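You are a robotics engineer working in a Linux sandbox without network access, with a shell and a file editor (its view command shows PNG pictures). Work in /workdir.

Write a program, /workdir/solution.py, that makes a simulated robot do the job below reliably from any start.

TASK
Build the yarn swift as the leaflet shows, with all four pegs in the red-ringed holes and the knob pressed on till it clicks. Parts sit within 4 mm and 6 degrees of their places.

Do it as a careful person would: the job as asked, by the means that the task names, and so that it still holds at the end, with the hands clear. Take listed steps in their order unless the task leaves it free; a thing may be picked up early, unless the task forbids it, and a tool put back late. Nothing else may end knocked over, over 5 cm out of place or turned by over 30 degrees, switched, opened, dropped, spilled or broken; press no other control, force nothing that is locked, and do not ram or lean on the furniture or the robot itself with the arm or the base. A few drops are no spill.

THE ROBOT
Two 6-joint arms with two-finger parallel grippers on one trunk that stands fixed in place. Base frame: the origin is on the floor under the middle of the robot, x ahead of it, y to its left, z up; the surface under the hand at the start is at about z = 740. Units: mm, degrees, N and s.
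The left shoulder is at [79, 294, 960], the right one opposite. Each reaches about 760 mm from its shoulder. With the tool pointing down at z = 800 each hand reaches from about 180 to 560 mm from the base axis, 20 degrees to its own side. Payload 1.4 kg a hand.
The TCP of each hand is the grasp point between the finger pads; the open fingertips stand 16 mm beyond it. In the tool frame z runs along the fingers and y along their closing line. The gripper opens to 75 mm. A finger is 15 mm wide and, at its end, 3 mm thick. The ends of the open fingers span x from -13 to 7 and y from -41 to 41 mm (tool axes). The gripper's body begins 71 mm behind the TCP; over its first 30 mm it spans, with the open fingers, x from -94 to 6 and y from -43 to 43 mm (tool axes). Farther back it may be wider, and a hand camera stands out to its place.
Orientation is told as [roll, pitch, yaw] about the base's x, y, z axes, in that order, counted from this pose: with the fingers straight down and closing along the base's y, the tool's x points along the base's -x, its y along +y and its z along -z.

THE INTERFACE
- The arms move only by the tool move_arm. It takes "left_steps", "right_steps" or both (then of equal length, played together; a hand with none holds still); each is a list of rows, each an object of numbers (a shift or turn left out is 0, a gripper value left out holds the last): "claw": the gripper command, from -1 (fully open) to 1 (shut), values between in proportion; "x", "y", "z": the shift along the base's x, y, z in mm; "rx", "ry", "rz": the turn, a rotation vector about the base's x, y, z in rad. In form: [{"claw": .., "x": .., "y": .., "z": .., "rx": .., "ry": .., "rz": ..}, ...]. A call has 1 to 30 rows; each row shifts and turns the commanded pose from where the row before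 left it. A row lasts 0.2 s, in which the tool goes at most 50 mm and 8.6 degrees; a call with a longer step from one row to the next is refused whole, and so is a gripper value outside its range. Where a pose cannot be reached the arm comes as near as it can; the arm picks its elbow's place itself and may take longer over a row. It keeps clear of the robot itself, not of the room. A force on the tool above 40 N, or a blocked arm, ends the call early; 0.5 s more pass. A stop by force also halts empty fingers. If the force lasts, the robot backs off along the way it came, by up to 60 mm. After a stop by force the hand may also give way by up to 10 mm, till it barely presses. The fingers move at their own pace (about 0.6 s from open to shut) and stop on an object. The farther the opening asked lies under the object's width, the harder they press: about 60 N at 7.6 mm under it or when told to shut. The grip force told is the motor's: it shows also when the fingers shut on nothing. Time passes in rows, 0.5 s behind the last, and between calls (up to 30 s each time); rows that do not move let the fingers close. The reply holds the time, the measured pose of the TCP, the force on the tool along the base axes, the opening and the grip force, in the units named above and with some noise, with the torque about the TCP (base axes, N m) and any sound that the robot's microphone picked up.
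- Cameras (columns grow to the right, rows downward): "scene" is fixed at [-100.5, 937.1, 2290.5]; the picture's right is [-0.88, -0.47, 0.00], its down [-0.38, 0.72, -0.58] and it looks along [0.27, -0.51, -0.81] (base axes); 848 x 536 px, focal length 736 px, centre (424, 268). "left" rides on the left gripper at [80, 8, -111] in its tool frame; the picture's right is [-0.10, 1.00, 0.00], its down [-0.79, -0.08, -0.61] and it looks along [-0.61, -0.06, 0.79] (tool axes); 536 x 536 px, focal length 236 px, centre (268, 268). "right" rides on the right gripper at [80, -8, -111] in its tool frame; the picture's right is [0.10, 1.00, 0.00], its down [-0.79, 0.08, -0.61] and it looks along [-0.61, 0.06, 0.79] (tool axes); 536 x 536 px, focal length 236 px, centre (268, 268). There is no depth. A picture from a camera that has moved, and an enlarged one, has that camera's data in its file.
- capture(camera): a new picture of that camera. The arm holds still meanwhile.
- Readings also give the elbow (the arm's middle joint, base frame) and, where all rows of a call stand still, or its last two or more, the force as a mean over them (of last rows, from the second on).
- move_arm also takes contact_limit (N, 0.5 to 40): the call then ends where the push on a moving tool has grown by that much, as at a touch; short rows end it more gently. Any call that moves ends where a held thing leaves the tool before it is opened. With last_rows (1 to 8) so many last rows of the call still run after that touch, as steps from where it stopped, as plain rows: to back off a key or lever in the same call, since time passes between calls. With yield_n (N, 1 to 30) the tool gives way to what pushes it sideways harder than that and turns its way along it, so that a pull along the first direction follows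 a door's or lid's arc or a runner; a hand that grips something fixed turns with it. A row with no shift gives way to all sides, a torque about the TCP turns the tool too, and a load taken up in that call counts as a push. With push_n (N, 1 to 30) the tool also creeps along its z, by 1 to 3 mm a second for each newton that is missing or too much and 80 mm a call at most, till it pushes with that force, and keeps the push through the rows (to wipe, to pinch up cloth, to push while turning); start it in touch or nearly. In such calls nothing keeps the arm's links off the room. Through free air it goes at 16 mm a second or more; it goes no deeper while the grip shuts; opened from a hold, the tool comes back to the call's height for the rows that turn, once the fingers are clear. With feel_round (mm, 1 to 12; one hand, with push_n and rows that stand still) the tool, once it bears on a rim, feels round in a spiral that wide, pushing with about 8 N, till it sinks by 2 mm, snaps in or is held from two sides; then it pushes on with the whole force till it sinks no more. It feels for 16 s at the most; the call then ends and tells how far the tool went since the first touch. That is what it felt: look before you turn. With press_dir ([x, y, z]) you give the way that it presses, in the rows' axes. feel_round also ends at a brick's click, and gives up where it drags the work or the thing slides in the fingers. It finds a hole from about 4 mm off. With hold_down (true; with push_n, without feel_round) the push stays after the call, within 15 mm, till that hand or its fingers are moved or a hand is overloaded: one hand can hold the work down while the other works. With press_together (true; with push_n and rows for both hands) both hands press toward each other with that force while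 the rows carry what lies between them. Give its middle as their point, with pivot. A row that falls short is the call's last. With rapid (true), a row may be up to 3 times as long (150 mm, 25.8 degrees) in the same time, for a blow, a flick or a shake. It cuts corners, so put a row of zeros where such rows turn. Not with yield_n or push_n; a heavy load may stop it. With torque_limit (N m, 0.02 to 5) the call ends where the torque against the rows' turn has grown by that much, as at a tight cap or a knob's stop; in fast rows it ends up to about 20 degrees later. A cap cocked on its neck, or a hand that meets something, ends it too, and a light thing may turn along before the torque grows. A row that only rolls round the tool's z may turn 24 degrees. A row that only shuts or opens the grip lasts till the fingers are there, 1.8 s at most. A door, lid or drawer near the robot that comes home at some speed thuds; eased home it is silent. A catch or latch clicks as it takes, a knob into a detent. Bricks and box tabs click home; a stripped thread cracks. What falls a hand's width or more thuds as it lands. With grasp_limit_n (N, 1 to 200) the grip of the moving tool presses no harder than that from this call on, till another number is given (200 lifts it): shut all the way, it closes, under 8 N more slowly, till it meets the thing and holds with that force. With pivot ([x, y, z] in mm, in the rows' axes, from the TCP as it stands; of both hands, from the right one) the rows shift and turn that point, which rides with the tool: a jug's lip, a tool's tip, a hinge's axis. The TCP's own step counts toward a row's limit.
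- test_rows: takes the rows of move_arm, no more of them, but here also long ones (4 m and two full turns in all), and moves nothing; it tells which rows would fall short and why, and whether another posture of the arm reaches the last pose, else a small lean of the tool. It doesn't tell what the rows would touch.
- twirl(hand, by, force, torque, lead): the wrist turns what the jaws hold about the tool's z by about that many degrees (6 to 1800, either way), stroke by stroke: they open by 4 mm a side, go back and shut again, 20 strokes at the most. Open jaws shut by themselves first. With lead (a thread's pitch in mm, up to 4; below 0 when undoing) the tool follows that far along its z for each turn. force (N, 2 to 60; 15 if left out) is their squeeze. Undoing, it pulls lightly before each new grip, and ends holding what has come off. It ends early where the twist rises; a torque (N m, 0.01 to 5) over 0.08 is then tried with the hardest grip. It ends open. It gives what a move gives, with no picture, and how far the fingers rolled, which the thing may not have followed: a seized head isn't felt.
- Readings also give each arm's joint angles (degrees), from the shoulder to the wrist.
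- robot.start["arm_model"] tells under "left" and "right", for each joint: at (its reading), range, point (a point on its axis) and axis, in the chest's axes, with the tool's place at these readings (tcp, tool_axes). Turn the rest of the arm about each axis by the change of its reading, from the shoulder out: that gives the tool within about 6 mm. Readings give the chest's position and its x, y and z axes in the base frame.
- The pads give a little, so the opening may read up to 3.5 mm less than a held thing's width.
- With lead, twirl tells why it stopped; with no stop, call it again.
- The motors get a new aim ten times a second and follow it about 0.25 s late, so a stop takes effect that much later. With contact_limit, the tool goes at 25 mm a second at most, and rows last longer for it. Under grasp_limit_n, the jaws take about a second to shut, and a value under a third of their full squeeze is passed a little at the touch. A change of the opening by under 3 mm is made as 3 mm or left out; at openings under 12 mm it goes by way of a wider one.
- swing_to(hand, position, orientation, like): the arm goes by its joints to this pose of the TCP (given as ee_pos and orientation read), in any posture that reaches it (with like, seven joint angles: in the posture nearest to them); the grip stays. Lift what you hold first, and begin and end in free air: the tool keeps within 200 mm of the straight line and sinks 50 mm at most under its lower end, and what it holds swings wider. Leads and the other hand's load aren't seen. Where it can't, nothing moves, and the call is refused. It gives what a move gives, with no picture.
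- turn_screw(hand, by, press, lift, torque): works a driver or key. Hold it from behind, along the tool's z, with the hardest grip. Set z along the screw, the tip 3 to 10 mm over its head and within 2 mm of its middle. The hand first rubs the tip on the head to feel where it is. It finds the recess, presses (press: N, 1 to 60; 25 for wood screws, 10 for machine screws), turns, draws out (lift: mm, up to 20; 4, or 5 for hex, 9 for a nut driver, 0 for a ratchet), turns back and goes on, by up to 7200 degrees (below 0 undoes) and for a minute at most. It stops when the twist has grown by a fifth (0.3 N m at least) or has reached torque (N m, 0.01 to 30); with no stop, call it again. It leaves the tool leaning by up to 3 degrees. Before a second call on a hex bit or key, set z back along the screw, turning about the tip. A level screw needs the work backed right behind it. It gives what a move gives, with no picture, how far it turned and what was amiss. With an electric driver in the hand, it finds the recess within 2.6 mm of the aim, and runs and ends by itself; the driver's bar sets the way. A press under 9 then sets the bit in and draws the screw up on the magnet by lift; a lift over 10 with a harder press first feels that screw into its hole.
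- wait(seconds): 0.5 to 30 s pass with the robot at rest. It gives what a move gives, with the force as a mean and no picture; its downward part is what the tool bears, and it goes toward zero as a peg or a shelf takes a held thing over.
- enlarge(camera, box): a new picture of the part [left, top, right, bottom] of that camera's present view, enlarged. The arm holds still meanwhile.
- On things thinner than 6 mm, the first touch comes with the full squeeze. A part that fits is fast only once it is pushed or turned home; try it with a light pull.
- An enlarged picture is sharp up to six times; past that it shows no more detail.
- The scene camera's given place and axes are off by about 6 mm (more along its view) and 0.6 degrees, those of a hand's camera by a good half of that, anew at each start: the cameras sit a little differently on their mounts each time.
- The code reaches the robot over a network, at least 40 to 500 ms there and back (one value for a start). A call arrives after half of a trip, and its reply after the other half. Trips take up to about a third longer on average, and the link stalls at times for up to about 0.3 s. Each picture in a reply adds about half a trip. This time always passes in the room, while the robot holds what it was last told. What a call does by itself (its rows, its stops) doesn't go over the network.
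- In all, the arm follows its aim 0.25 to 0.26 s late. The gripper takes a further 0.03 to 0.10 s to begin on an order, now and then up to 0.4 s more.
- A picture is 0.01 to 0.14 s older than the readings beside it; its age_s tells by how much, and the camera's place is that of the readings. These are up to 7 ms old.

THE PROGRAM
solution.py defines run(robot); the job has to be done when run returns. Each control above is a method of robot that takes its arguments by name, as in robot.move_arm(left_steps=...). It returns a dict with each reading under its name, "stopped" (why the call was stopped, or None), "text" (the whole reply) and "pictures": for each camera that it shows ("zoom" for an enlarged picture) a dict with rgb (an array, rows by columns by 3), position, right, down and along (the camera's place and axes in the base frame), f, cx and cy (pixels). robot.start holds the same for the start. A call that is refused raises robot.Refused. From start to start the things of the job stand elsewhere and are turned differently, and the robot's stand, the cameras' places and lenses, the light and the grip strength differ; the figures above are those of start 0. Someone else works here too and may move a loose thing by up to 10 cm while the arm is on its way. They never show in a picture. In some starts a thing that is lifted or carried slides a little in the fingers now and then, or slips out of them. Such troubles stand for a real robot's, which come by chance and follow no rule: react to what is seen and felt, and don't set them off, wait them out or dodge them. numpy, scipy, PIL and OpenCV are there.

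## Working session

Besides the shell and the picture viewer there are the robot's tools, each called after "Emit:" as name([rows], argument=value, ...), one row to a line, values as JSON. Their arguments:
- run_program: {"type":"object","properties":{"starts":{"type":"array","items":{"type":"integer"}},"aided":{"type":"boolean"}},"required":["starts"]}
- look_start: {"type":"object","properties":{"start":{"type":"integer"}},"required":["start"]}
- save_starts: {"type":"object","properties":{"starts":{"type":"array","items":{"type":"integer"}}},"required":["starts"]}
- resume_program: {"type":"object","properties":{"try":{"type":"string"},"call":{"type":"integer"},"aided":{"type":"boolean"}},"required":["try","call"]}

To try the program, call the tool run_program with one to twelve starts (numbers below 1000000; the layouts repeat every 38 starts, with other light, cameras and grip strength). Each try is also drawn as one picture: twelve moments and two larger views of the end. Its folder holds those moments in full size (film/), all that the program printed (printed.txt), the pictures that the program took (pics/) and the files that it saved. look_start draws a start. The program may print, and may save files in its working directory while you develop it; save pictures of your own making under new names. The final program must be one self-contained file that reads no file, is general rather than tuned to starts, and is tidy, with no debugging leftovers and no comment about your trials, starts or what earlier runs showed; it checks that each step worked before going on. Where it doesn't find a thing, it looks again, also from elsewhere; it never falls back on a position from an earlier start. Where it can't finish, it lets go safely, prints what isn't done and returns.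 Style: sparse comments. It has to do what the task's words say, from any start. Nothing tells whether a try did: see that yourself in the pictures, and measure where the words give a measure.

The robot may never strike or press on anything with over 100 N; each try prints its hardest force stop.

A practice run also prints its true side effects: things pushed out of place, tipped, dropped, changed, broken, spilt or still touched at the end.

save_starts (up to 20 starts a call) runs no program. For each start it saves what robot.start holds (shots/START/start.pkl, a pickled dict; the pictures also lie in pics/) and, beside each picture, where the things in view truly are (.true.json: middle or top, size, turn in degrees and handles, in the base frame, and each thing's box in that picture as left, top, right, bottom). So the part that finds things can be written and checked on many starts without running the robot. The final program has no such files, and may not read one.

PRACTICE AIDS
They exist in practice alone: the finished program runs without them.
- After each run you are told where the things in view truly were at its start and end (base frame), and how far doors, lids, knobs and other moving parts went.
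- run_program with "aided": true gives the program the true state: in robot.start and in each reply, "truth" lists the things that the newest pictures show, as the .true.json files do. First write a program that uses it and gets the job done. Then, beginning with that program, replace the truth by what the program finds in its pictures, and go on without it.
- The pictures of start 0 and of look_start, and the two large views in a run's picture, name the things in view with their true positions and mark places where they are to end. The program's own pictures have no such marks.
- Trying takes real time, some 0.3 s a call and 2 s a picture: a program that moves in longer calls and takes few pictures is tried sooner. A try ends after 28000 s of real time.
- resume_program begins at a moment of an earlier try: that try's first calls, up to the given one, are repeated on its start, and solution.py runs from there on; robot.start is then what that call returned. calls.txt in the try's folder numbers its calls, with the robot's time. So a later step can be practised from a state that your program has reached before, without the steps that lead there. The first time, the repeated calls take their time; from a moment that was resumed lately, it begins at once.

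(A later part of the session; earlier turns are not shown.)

View /workdir/pics/m1.png

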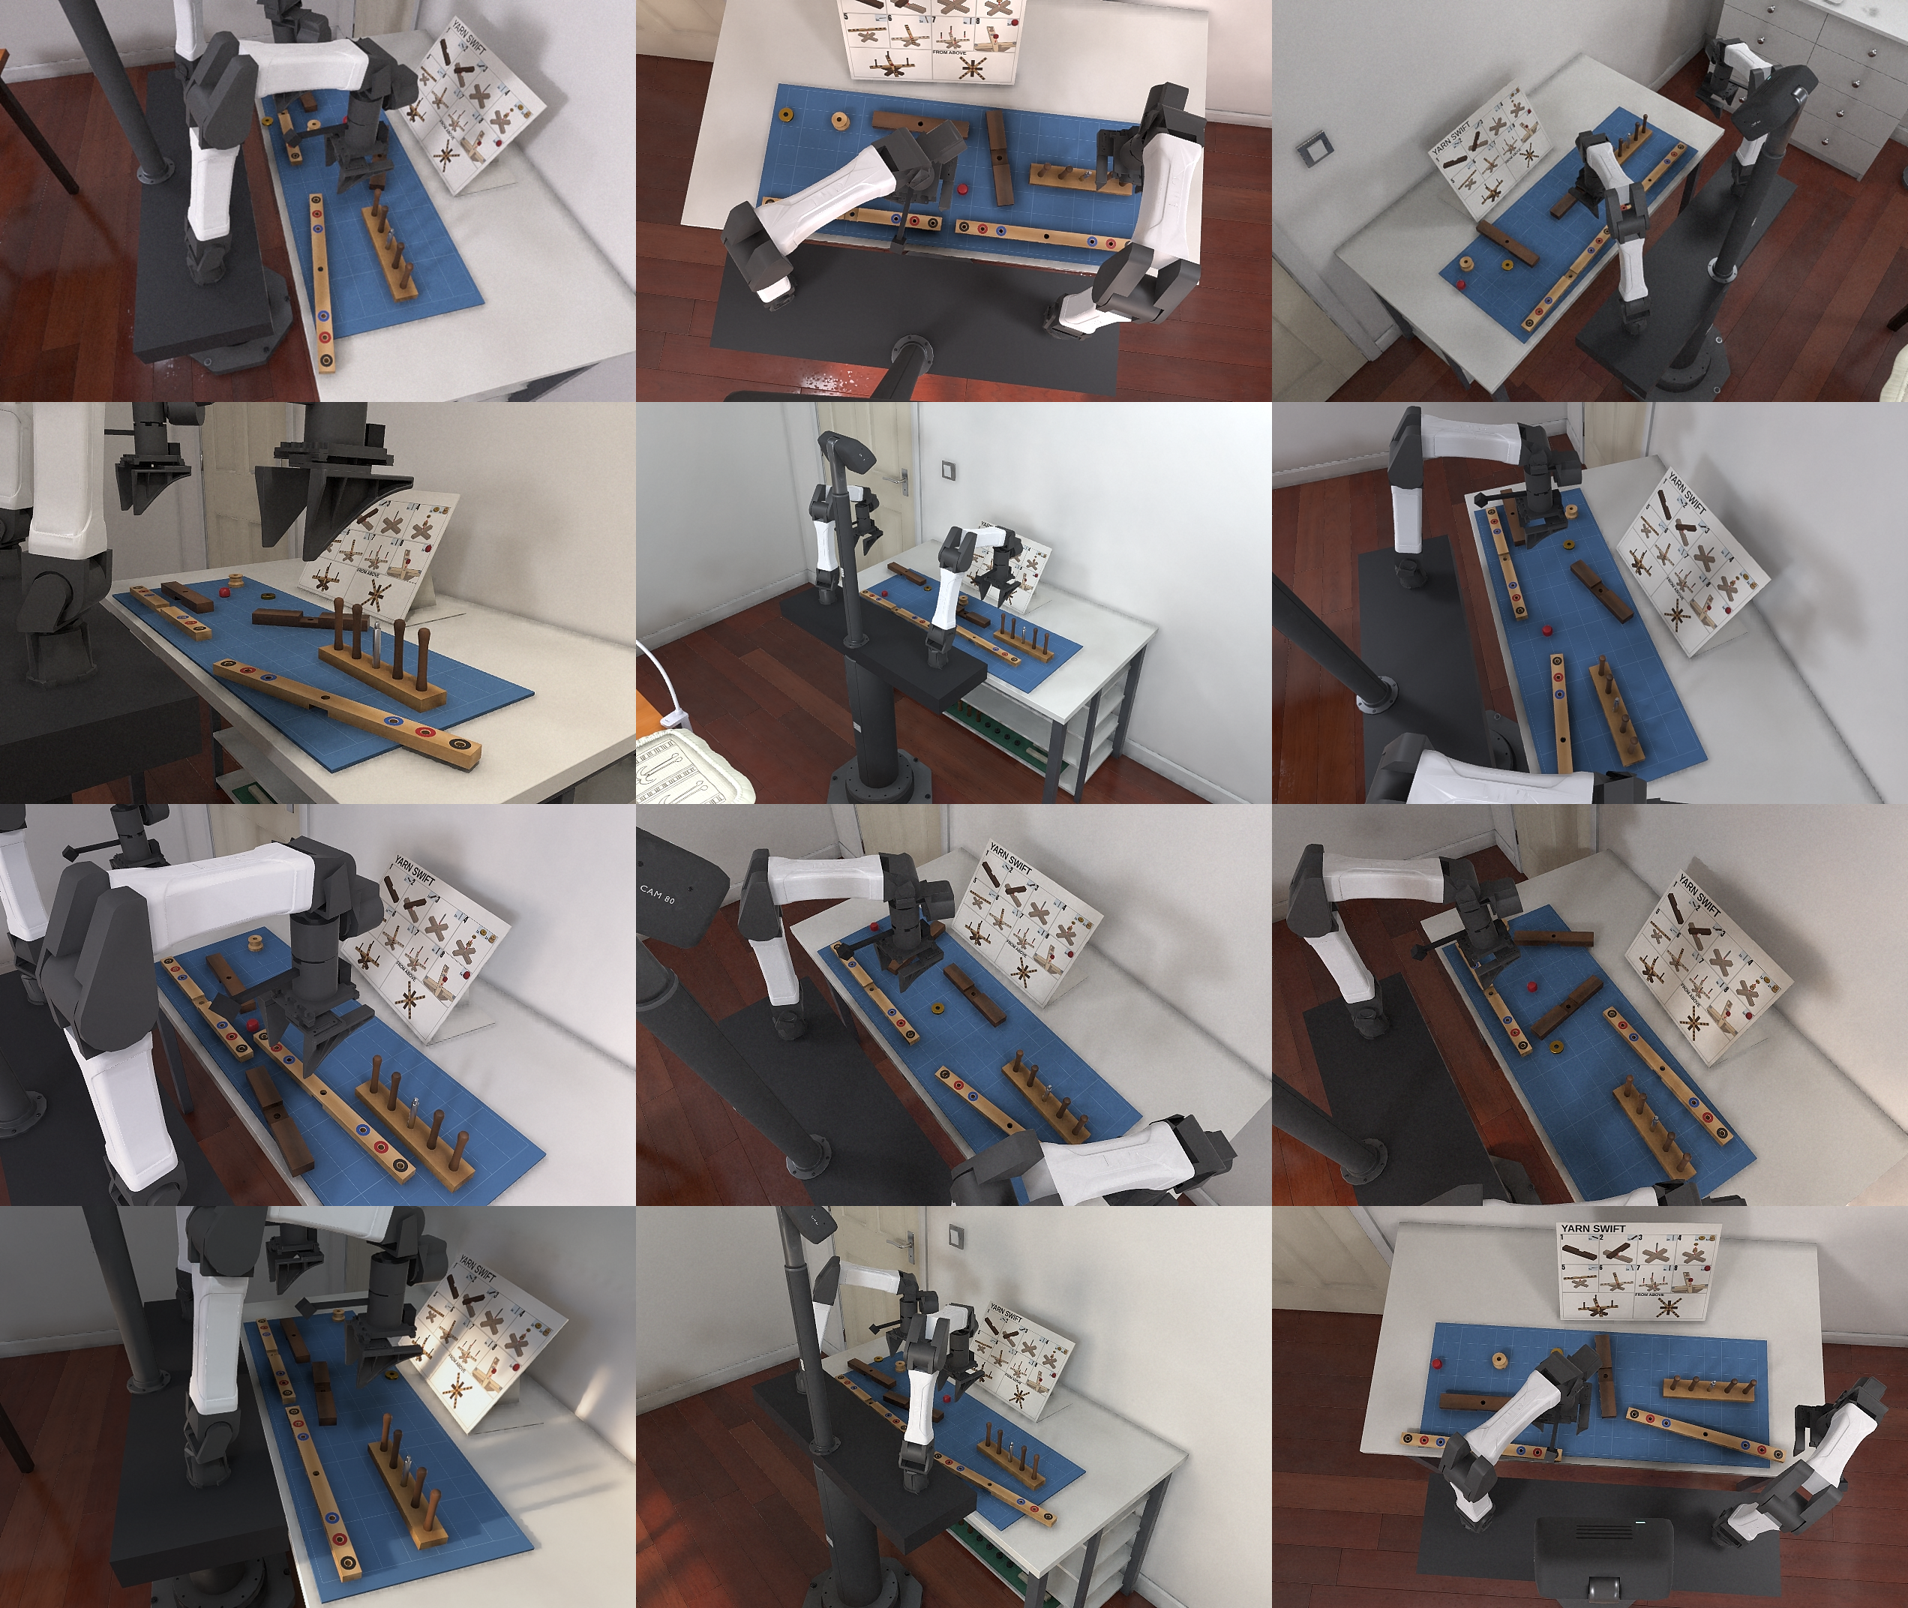

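```bash
cd /workdir; cat > solution.py <<'E'
import numpy as np
def proj(p,X):
    d=np.array(X,float)-p['position']; z=d@p['along']
    return p['cx']+p['f']*(d@p['right'])/z, p['cy']+p['f']*(d@p['down'])/z
def run(robot):
    p=robot.start['pictures']['scene']
    if p['position'][2]>2000:
        boxes=[[375,15,620,160],[378,30,500,100],[490,30,612,100],[378,65,500,135],[490,65,612,135],[400,100,600,155]]
    else:
        boxes=[]
        for t in robot.start['truth']:
            if t['name'] in('swift spindle','swift riser','bearing ring','swift knob','upper swift arm','lower swift foot','lower swift arm'):
                u,v=proj(p,t['centre']); boxes.append([int(u-70),int(v-44),int(u+70),int(v+44)])
        boxes.append([420,255,600,415])
    for box in boxes:
        r=robot.enlarge(camera='scene',box=box)
E
```

```text
(no output)
```

Emit:
run_program(starts=[12,4], aided=true)

```text
start 12: the program ran to its end; ended at 4 s after 6 calls; force stops 0; side effects: none; picture: runs/004_start12/film.png
truly, at the start (base frame, mm): lower swift foot middle [477.0, 8.0, 758.0], turned 8.0 degrees; upper swift foot middle [376.0, 340.0, 758.0], turned -90.0 degrees; swift spindle middle [451.0, -280.0, 795.0], turned -90.0 degrees; swift riser middle [503.0, 308.0, 761.0], turned -40.0 degrees; bearing ring middle [536.0, 150.0, 750.0], turned 77.0 degrees; lower swift arm middle [255.0, 334.0, 755.0], turned 87.0 degrees; upper swift arm middle [325.0, -272.0, 755.0], turned -103.0 degrees; swift peg middle [451.0, -180.0, 805.0], turned -90.0 degrees; swift peg middle [451.0, -230.0, 805.0], turned -90.0 degrees; swift peg middle [451.0, -330.0, 805.0], turned -90.0 degrees; swift peg middle [451.0, -380.0, 805.0], turned -90.0 degrees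; swift knob middle [485.0, 486.0, 757.0], turned -110.0 degrees; blue project board middle [431.0, 30.0, 743.0], turned -90.0 degrees; peg block middle [451.0, -280.0, 756.0], turned -90.0 degrees
truly, at the end (base frame, mm): lower swift foot middle [477.0, 8.0, 758.0], turned 8.0 degrees; upper swift foot middle [376.0, 340.0, 758.0], turned -90.0 degrees; swift spindle middle [451.0, -280.0, 795.0], turned -90.0 degrees; swift riser middle [503.0, 308.0, 761.0], turned -40.0 degrees; bearing ring middle [536.0, 150.0, 750.0], turned 77.0 degrees; lower swift arm middle [255.0, 334.0, 755.0], turned 87.0 degrees; upper swift arm middle [325.0, -272.0, 755.0], turned -103.0 degrees; swift peg middle [451.0, -180.0, 805.0], turned -90.0 degrees; swift peg middle [451.0, -230.0, 805.0], turned -90.0 degrees; swift peg middle [451.0, -330.0, 805.0], turned -90.0 degrees; swift peg middle [451.0, -380.0, 805.0], turned -90.0 degrees; swift knob middle [485.0, 486.0, 757.0], turned -110.0 degrees; blue project board middle [431.0, 30.0, 743.0], turned -90.0 degrees; peg block middle [451.0, -280.0, 756.0], turned -90.0 degrees

start 4: the program ran to its end; ended at 5 s after 8 calls; force stops 0; side effects: none; picture: runs/004_start4/film.png
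truly, at the start (base frame, mm): lower swift foot middle [569.0, -6.0, 758.0], turned -46.0 degrees; upper swift foot middle [424.0, 321.0, 758.0], turned -90.0 degrees; swift spindle middle [503.0, -298.0, 795.0], turned -90.0 degrees; swift riser middle [589.0, 392.0, 761.0], turned 77.0 degrees; bearing ring middle [601.0, 236.0, 750.0], turned -38.0 degrees; lower swift arm middle [349.0, 249.0, 755.0], turned -90.0 degrees; upper swift arm middle [378.0, -341.0, 755.0], turned 107.0 degrees; swift peg middle [502.0, -198.0, 805.0], turned -90.0 degrees; swift peg middle [503.0, -248.0, 805.0], turned -90.0 degrees; swift peg middle [503.0, -348.0, 805.0], turned -90.0 degrees; swift peg middle [504.0, -398.0, 805.0], turned -90.0 degrees; swift knob middle [520.0, 310.0, 757.0], turned -93.0 degrees; blue project board middle [481.0, 11.0, 743.0], turned -90.0 degrees; peg block middle [503.0, -298.0, 756.0], turned -90.0 degrees
truly, at the end (base frame, mm): lower swift foot middle [569.0, -6.0, 758.0], turned -46.0 degrees; upper swift foot middle [424.0, 321.0, 758.0], turned -90.0 degrees; swift spindle middle [503.0, -298.0, 795.0], turned -90.0 degrees; swift riser middle [589.0, 392.0, 761.0], turned 77.0 degrees; bearing ring middle [601.0, 236.0, 750.0], turned -38.0 degrees; lower swift arm middle [349.0, 249.0, 755.0], turned -90.0 degrees; upper swift arm middle [378.0, -341.0, 755.0], turned 107.0 degrees; swift peg middle [502.0, -198.0, 805.0], turned -90.0 degrees; swift peg middle [503.0, -248.0, 805.0], turned -90.0 degrees; swift peg middle [503.0, -348.0, 805.0], turned -90.0 degrees; swift peg middle [504.0, -398.0, 805.0], turned -90.0 degrees; swift knob middle [520.0, 310.0, 757.0], turned -93.0 degrees; blue project board middle [481.0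, 11.0, 743.0], turned -90.0 degrees; peg block middle [503.0, -298.0, 756.0], turned -90.0 degrees
```

```bash
cd /workdir; cat > mont.py <<'E'
import sys
from PIL import Image
def mont(files,out,cols=2,w=None):
    ims=[Image.open(f).convert('RGB') if isinstance(f,str) else f for f in files]
    if w: ims=[i.resize((w,int(i.height*w/i.width)),Image.LANCZOS) for i in ims]
    W=max(i.width for i in ims);H=max(i.height for i in ims)
    M=Image.new('RGB',(W*cols,H*((len(ims)+cols-1)//cols)))
    for k,i in enumerate(ims): M.paste(i,((k%cols)*W,(k//cols)*H))
    M.save(out)
if __name__=='__main__':
    mont(sys.argv[4:],sys.argv[1],int(sys.argv[2]),int(sys.argv[3]) or None)
E
python3 mont.py pics/a.png 2 0 runs/004_start12/pics/00[2-6]_zoom.png; python3 mont.py pics/b.png 2 0 runs/004_start4/pics/00[1-8]_zoom.png
```

```text
(no output)
```

View /workdir/pics/a.png

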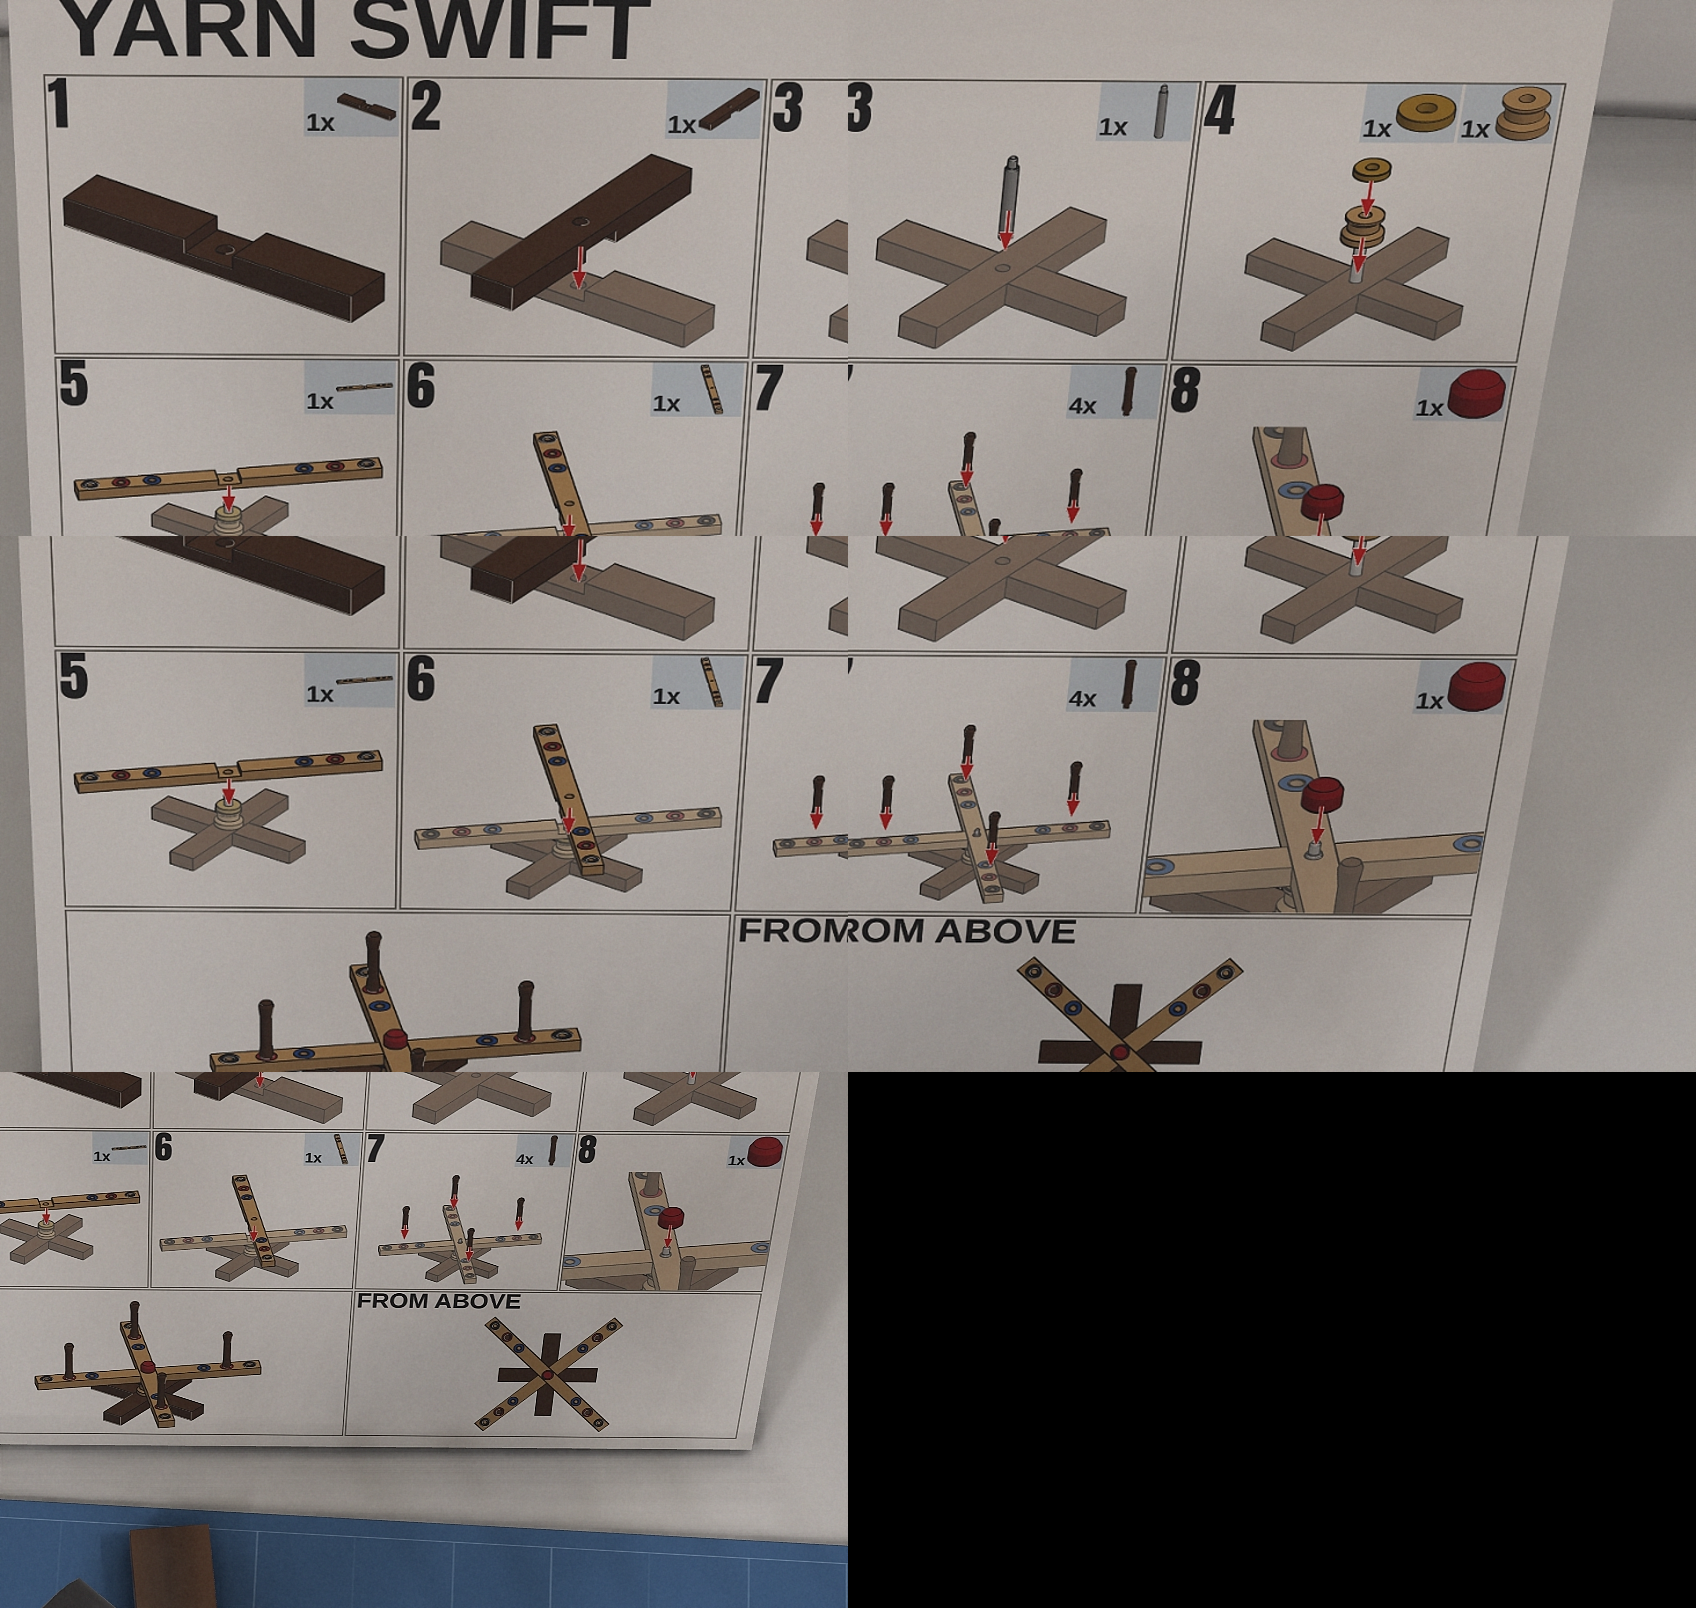

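View /workdir/pics/b.png

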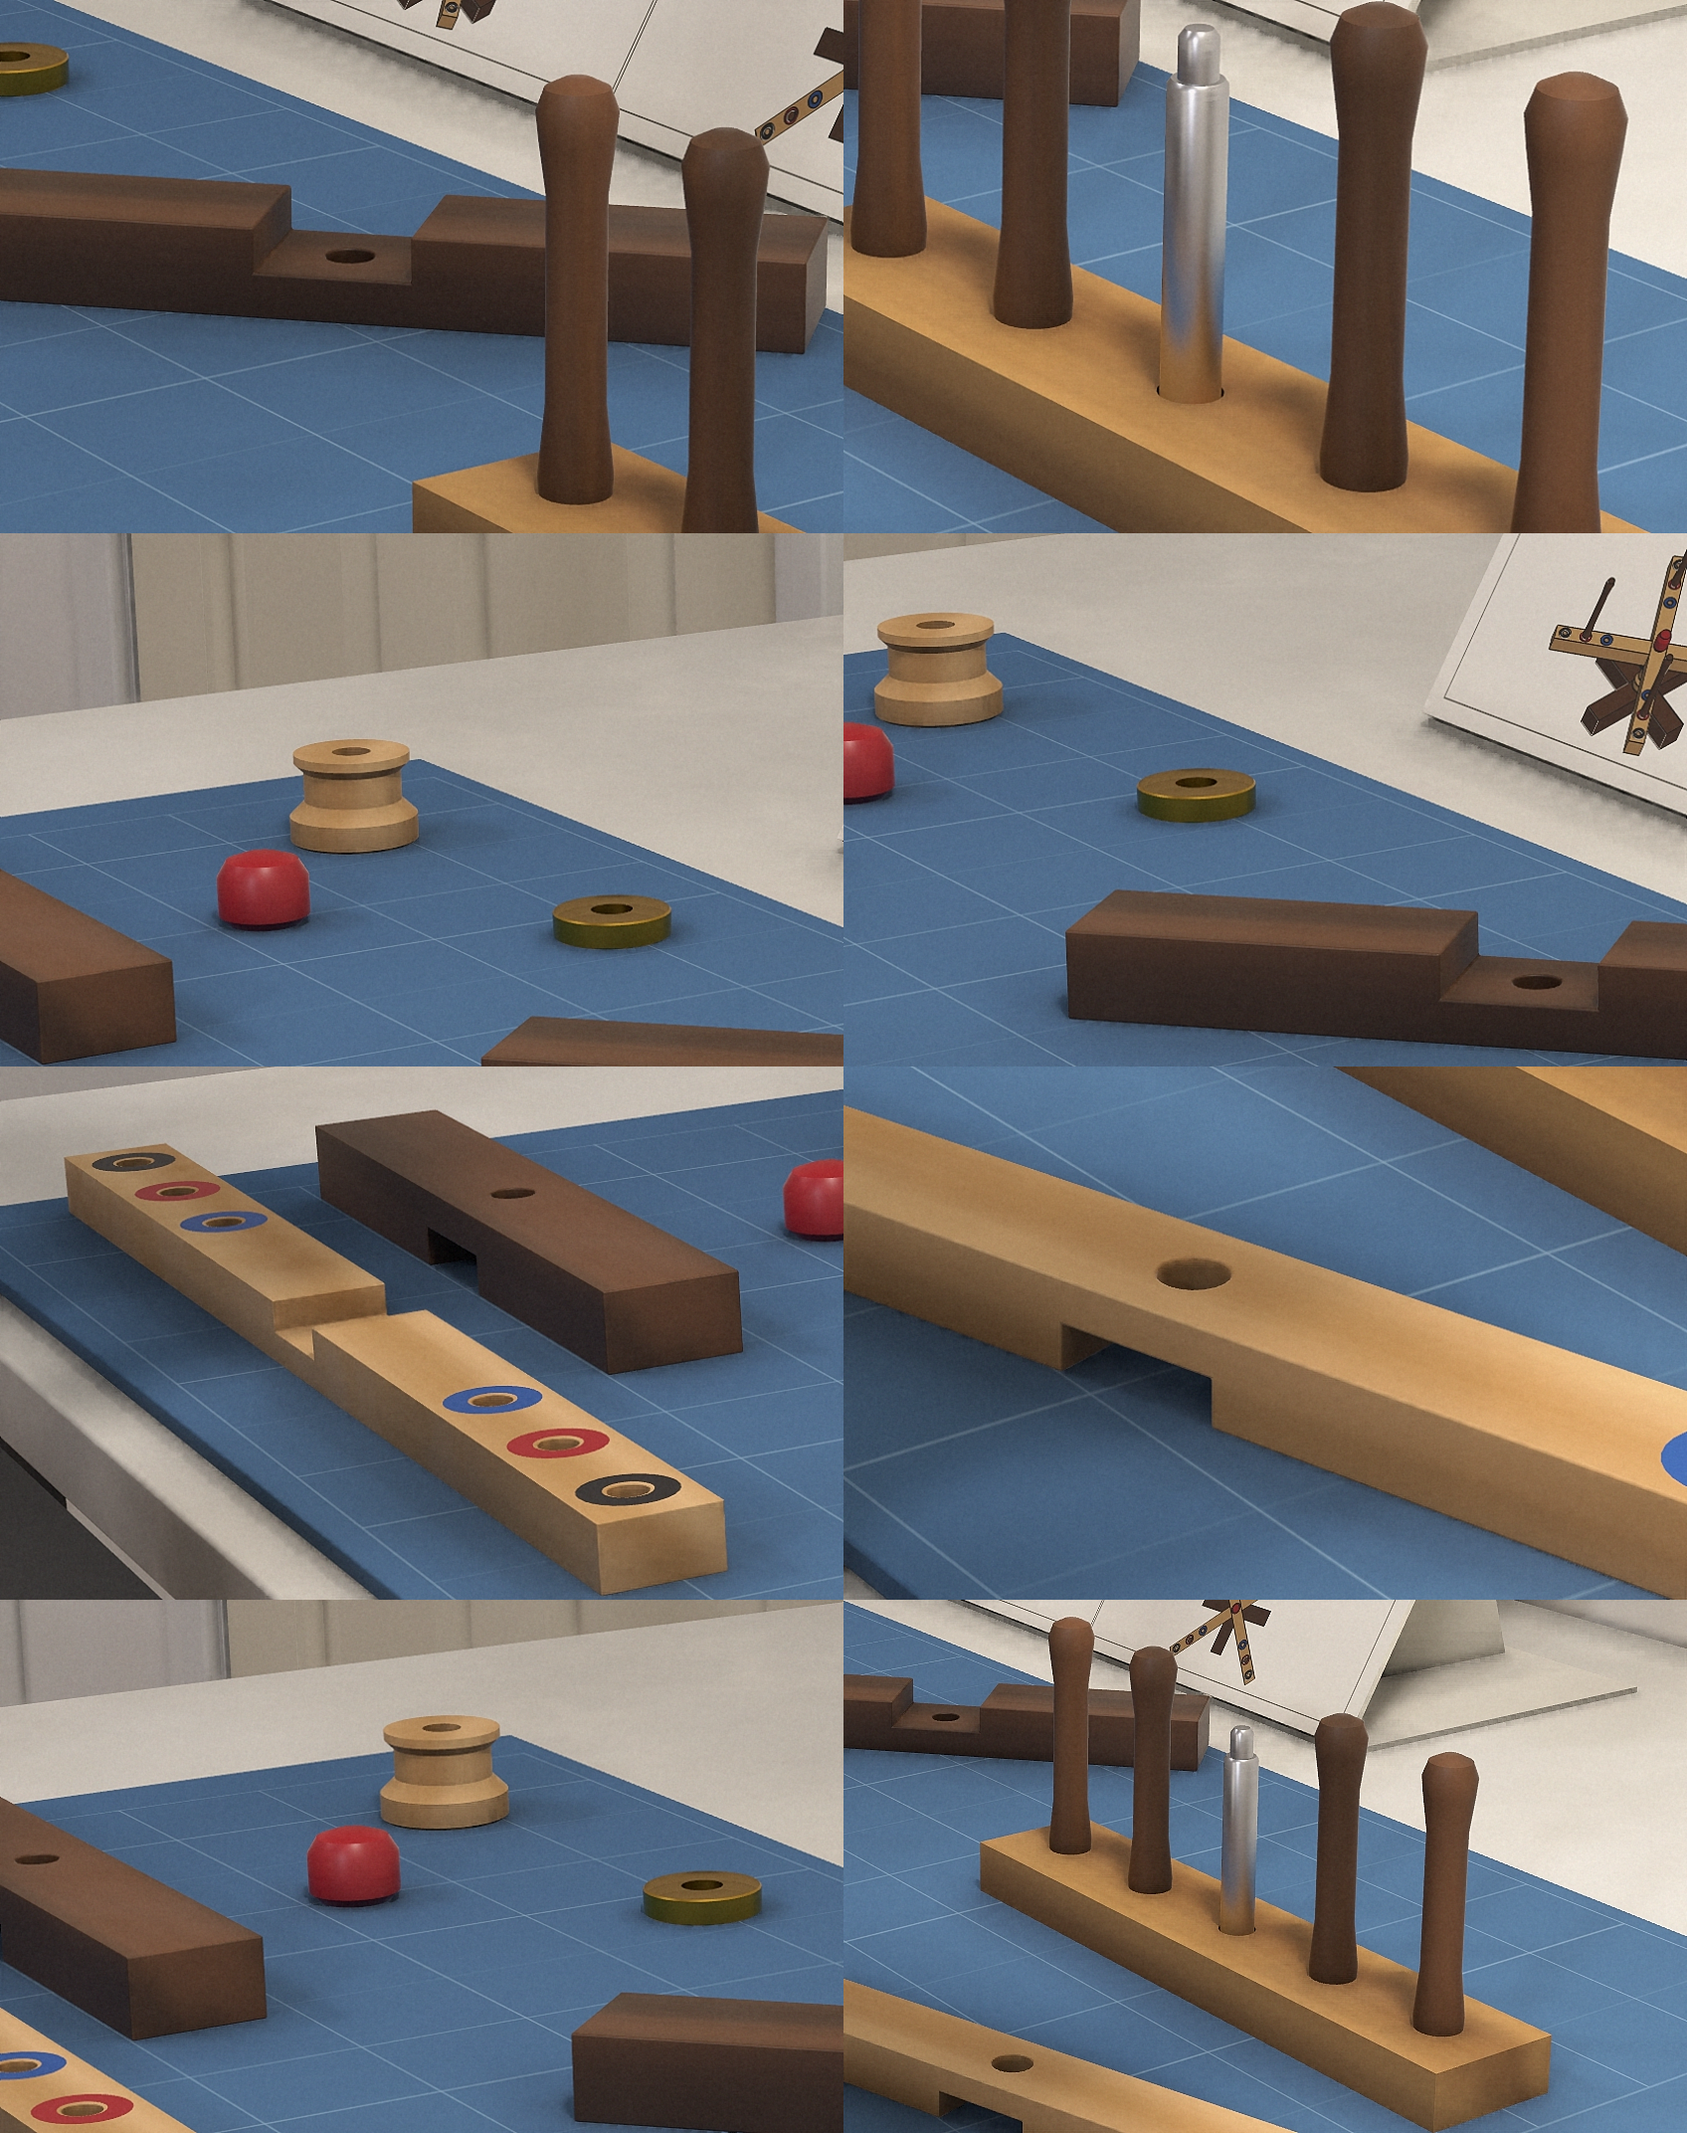

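```bash
cd /workdir
cat > solution.py <<'E'
import numpy as np, pickle, time
def run(robot):
    log=[]
    def mv(tag,**k):
        r=robot.move_arm(**k)
        log.append((tag,k,{a:b for a,b in r.items() if a!='pictures'}))
        print(tag,r['time'],r['left_ee_pos'],r['left_orientation'],r['left_joint angles'],r['left_contact_force'],r['stopped'],list(r.get('pictures',{})))
        return r
    print([m for m in dir(robot) if not m.startswith('_')])
    r=mv('zero',left_steps=[{}]); print(r['text'])
    mv('zero',left_steps=[{}])
    mv('down',left_steps=[{'z':-25,'y':-25}]*5)
    mv('zero',left_steps=[{}])
    r=robot.capture(camera='left'); print(r['text'])
    for ax in 'xyz':
        for s in (1,-1):
            for i in range(8): mv(ax+str(s),left_steps=[{ax:s*1.0}])
    r=robot.test_rows(left_steps=[{'x':300}]); print(r)
    r=robot.enlarge(camera='left',box=[168,168,368,368])
    mv('shut',left_steps=[{'claw':1}])
    r=robot.capture(camera='left')
    r=robot.enlarge(camera='left',box=[218,218,318,318])
    pickle.dump(log,open('log.pkl','wb'))
E
```

```text
(no output)
```

Emit:
run_program(starts=[0])

```text
start 0: the program ran to its end; ended at 44 s after 58 calls; force stops 0; side effects: none; picture: runs/005_start0/film.png
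truly, at the start (base frame, mm): lower swift foot middle [579.0, 205.0, 758.0], turned -80.0 degrees; upper swift foot middle [419.0, 321.0, 758.0], turned 93.0 degrees; swift spindle middle [501.0, -280.0, 795.0], turned -90.0 degrees; swift riser middle [500.0, 428.0, 761.0], turned -109.0 degrees; bearing ring middle [293.0, 317.0, 749.0], turned 81.0 degrees; lower swift arm middle [351.0, 268.0, 755.0], turned -90.0 degrees; upper swift arm middle [414.0, -361.0, 755.0], turned 84.0 degrees; swift peg middle [501.0, -180.0, 805.0], turned -90.0 degrees; swift peg middle [501.0, -230.0, 805.0], turned -90.0 degrees; swift peg middle [501.0, -330.0, 805.0], turned -90.0 degrees; swift peg middle [501.0, -380.0, 805.0], turned -90.0 degrees; swift knob middle [494.0, 233.0, 757.0], turned -174.0 degrees; blue project board middle [481.0, 30.0, 743.0], turned -90.0 degrees; peg block middle [501.0, -280.0, 756.0], turned -90.0 degrees
truly, at the end (base frame, mm): lower swift foot middle [579.0, 205.0, 758.0], turned -80.0 degrees; upper swift foot middle [419.0, 321.0, 758.0], turned 93.0 degrees; swift spindle middle [501.0, -280.0, 795.0], turned -90.0 degrees; swift riser middle [500.0, 428.0, 761.0], turned -109.0 degrees; bearing ring middle [293.0, 317.0, 749.0], turned 81.0 degrees; lower swift arm middle [351.0, 268.0, 755.0], turned -90.0 degrees; upper swift arm middle [414.0, -361.0, 755.0], turned 84.0 degrees; swift peg middle [501.0, -180.0, 805.0], turned -90.0 degrees; swift peg middle [501.0, -230.0, 805.0], turned -90.0 degrees; swift peg middle [501.0, -330.0, 805.0], turned -90.0 degrees; swift peg middle [501.0, -380.0, 805.0], turned -90.0 degrees; swift knob middle [494.0, 233.0, 757.0], turned -174.0 degrees; blue project board middle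 [481.0, 30.0, 743.0], turned -90.0 degrees; peg block middle [501.0, -280.0, 756.0], turned -90.0 degrees
9] [-0.2, 1.1, -0.4] None []
y-1 29.2 [335.5, 80.0, 842.4] [-0.4, 0.6, -0.3] [34.3, 31.7, 0.0, 96.1, 52.5, 89.3, 33.9] [-1.9, 1.8, -0.3] None []
z1 30.0 [335.6, 79.9, 842.4] [-0.5, 0.6, -0.3] [34.3, 31.7, 0.0, 96.0, 52.5, 89.3, 33.9] [-1.8, 2.0, -1.6] None []
z1 30.8 [335.6, 79.9, 842.6] [-0.5, 0.6, -0.4] [34.3, 31.7, 0.0, 96.0, 52.5, 89.3, 33.9] [-0.5, 1.1, -0.6] None []
z1 31.6 [335.4, 79.9, 842.7] [-0.4, 0.6, -0.3] [34.3, 31.7, 0.0, 96.0, 52.6, 89.3, 34.0] [-2.2, 1.8, -0.8] None []
z1 32.4 [335.3, 79.7, 842.8] [-0.4, 0.6, -0.4] [34.3, 31.7, 0.0, 96.0, 52.6, 89.3, 34.0] [-2.3, 2.1, -1.1] None []
z1 33.1 [336.0, 79.3, 843.3] [-0.5, 0.5, -0.4] [34.3, 31.6, 0.0, 95.8, 52.7, 89.3, 34.0] [-2.2, 1.1, -2.5] None []
z1 33.9 [336.1, 79.4, 843.5] [-0.5, 0.5, -0.4] [34.3, 31.6, 0.0, 95.8, 52.7, 89.3, 34.0] [-1.8, 1.9, -1.1] None []
z1 34.7 [335.8, 79.4, 844.2] [-0.4, 0.6, -0.4] [34.3, 31.6, 0.0, 95.7, 52.9, 89.3, 34.0] [-2.2, 0.3, -1.4] None []
z1 35.5 [335.2, 80.0, 844.5] [-0.3, 0.7, -0.4] [34.3, 31.6, 0.0, 95.7, 53.1, 89.3, 34.0] [-1.5, 1.2, -1.2] None []
z-1 36.3 [335.2, 79.9, 844.6] [-0.3, 0.7, -0.4] [34.4, 31.6, 0.0, 95.7, 53.2, 89.3, 34.0] [-1.8, 0.9, -1.6] None []
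z-1 37.0 [335.4, 79.7, 844.6] [-0.4, 0.7, -0.4] [34.4, 31.6, 0.0, 95.6, 53.1, 89.3, 34.0] [-0.9, -0.3, -1.0] None []
z-1 37.8 [335.5, 79.6, 844.6] [-0.4, 0.7, -0.4] [34.4, 31.6, 0.0, 95.6, 53.1, 89.3, 34.0] [-0.9, 1.5, -0.2] None []
z-1 38.6 [335.7, 79.5, 844.6] [-0.4, 0.6, -0.4] [34.4, 31.6, 0.0, 95.6, 53.1, 89.3, 34.0] [-0.3, 1.5, -1.8] None []
z-1 39.4 [335.8, 79.2, 844.4] [-0.4, 0.6, -0.4] [34.4, 31.6, 0.0, 95.6, 53.0, 89.3, 34.0] [-0.8, 1.4, -1.0] None []
z-1 40.2 [335.9, 79.1, 844.4] [-0.4, 0.6, -0.4] [34.4, 31.6, 0.0, 95.6, 53.0, 89.3, 34.0] [-0.8, 0.9, -0.7] None []
z-1 41.0 [336.1, 78.9, 844.3] [-0.5, 0.5, -0.4] [34.4, 31.6, 0.0, 95.6, 52.9, 89.3, 34.0] [-1.0, 1.3, 0.1] None []
z-1 41.7 [336.1, 78.9, 844.3] [-0.5, 0.5, -0.4] [34.4, 31.6, 0.0, 95.6, 52.9, 89.3, 34.0] [-1.9, 0.9, -0.7] None []
{'stopped': None, 'text': 'left hand would fall short: row 1 (row 1: joint 4 at its end (1 is at the shoulder); short by 148.0 mm and 0.0 degrees; no clear posture reaches the last pose from here)', 'left hand would fall short': 'row 1 (row 1: joint 4 at its end (1 is at the shoulder); short by 148.0 mm and 0.0 degrees; no clear posture reaches the last pose from here)', 'pictures': {}}
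shut 43.3 [336.2, 78.8, 844.2] [-0.5, 0.5, -0.4] [34.4, 31.7, 0.0, 95.6, 52.9, 89.3, 34.0] [-1.0, 1.1, -0.8] None []
```

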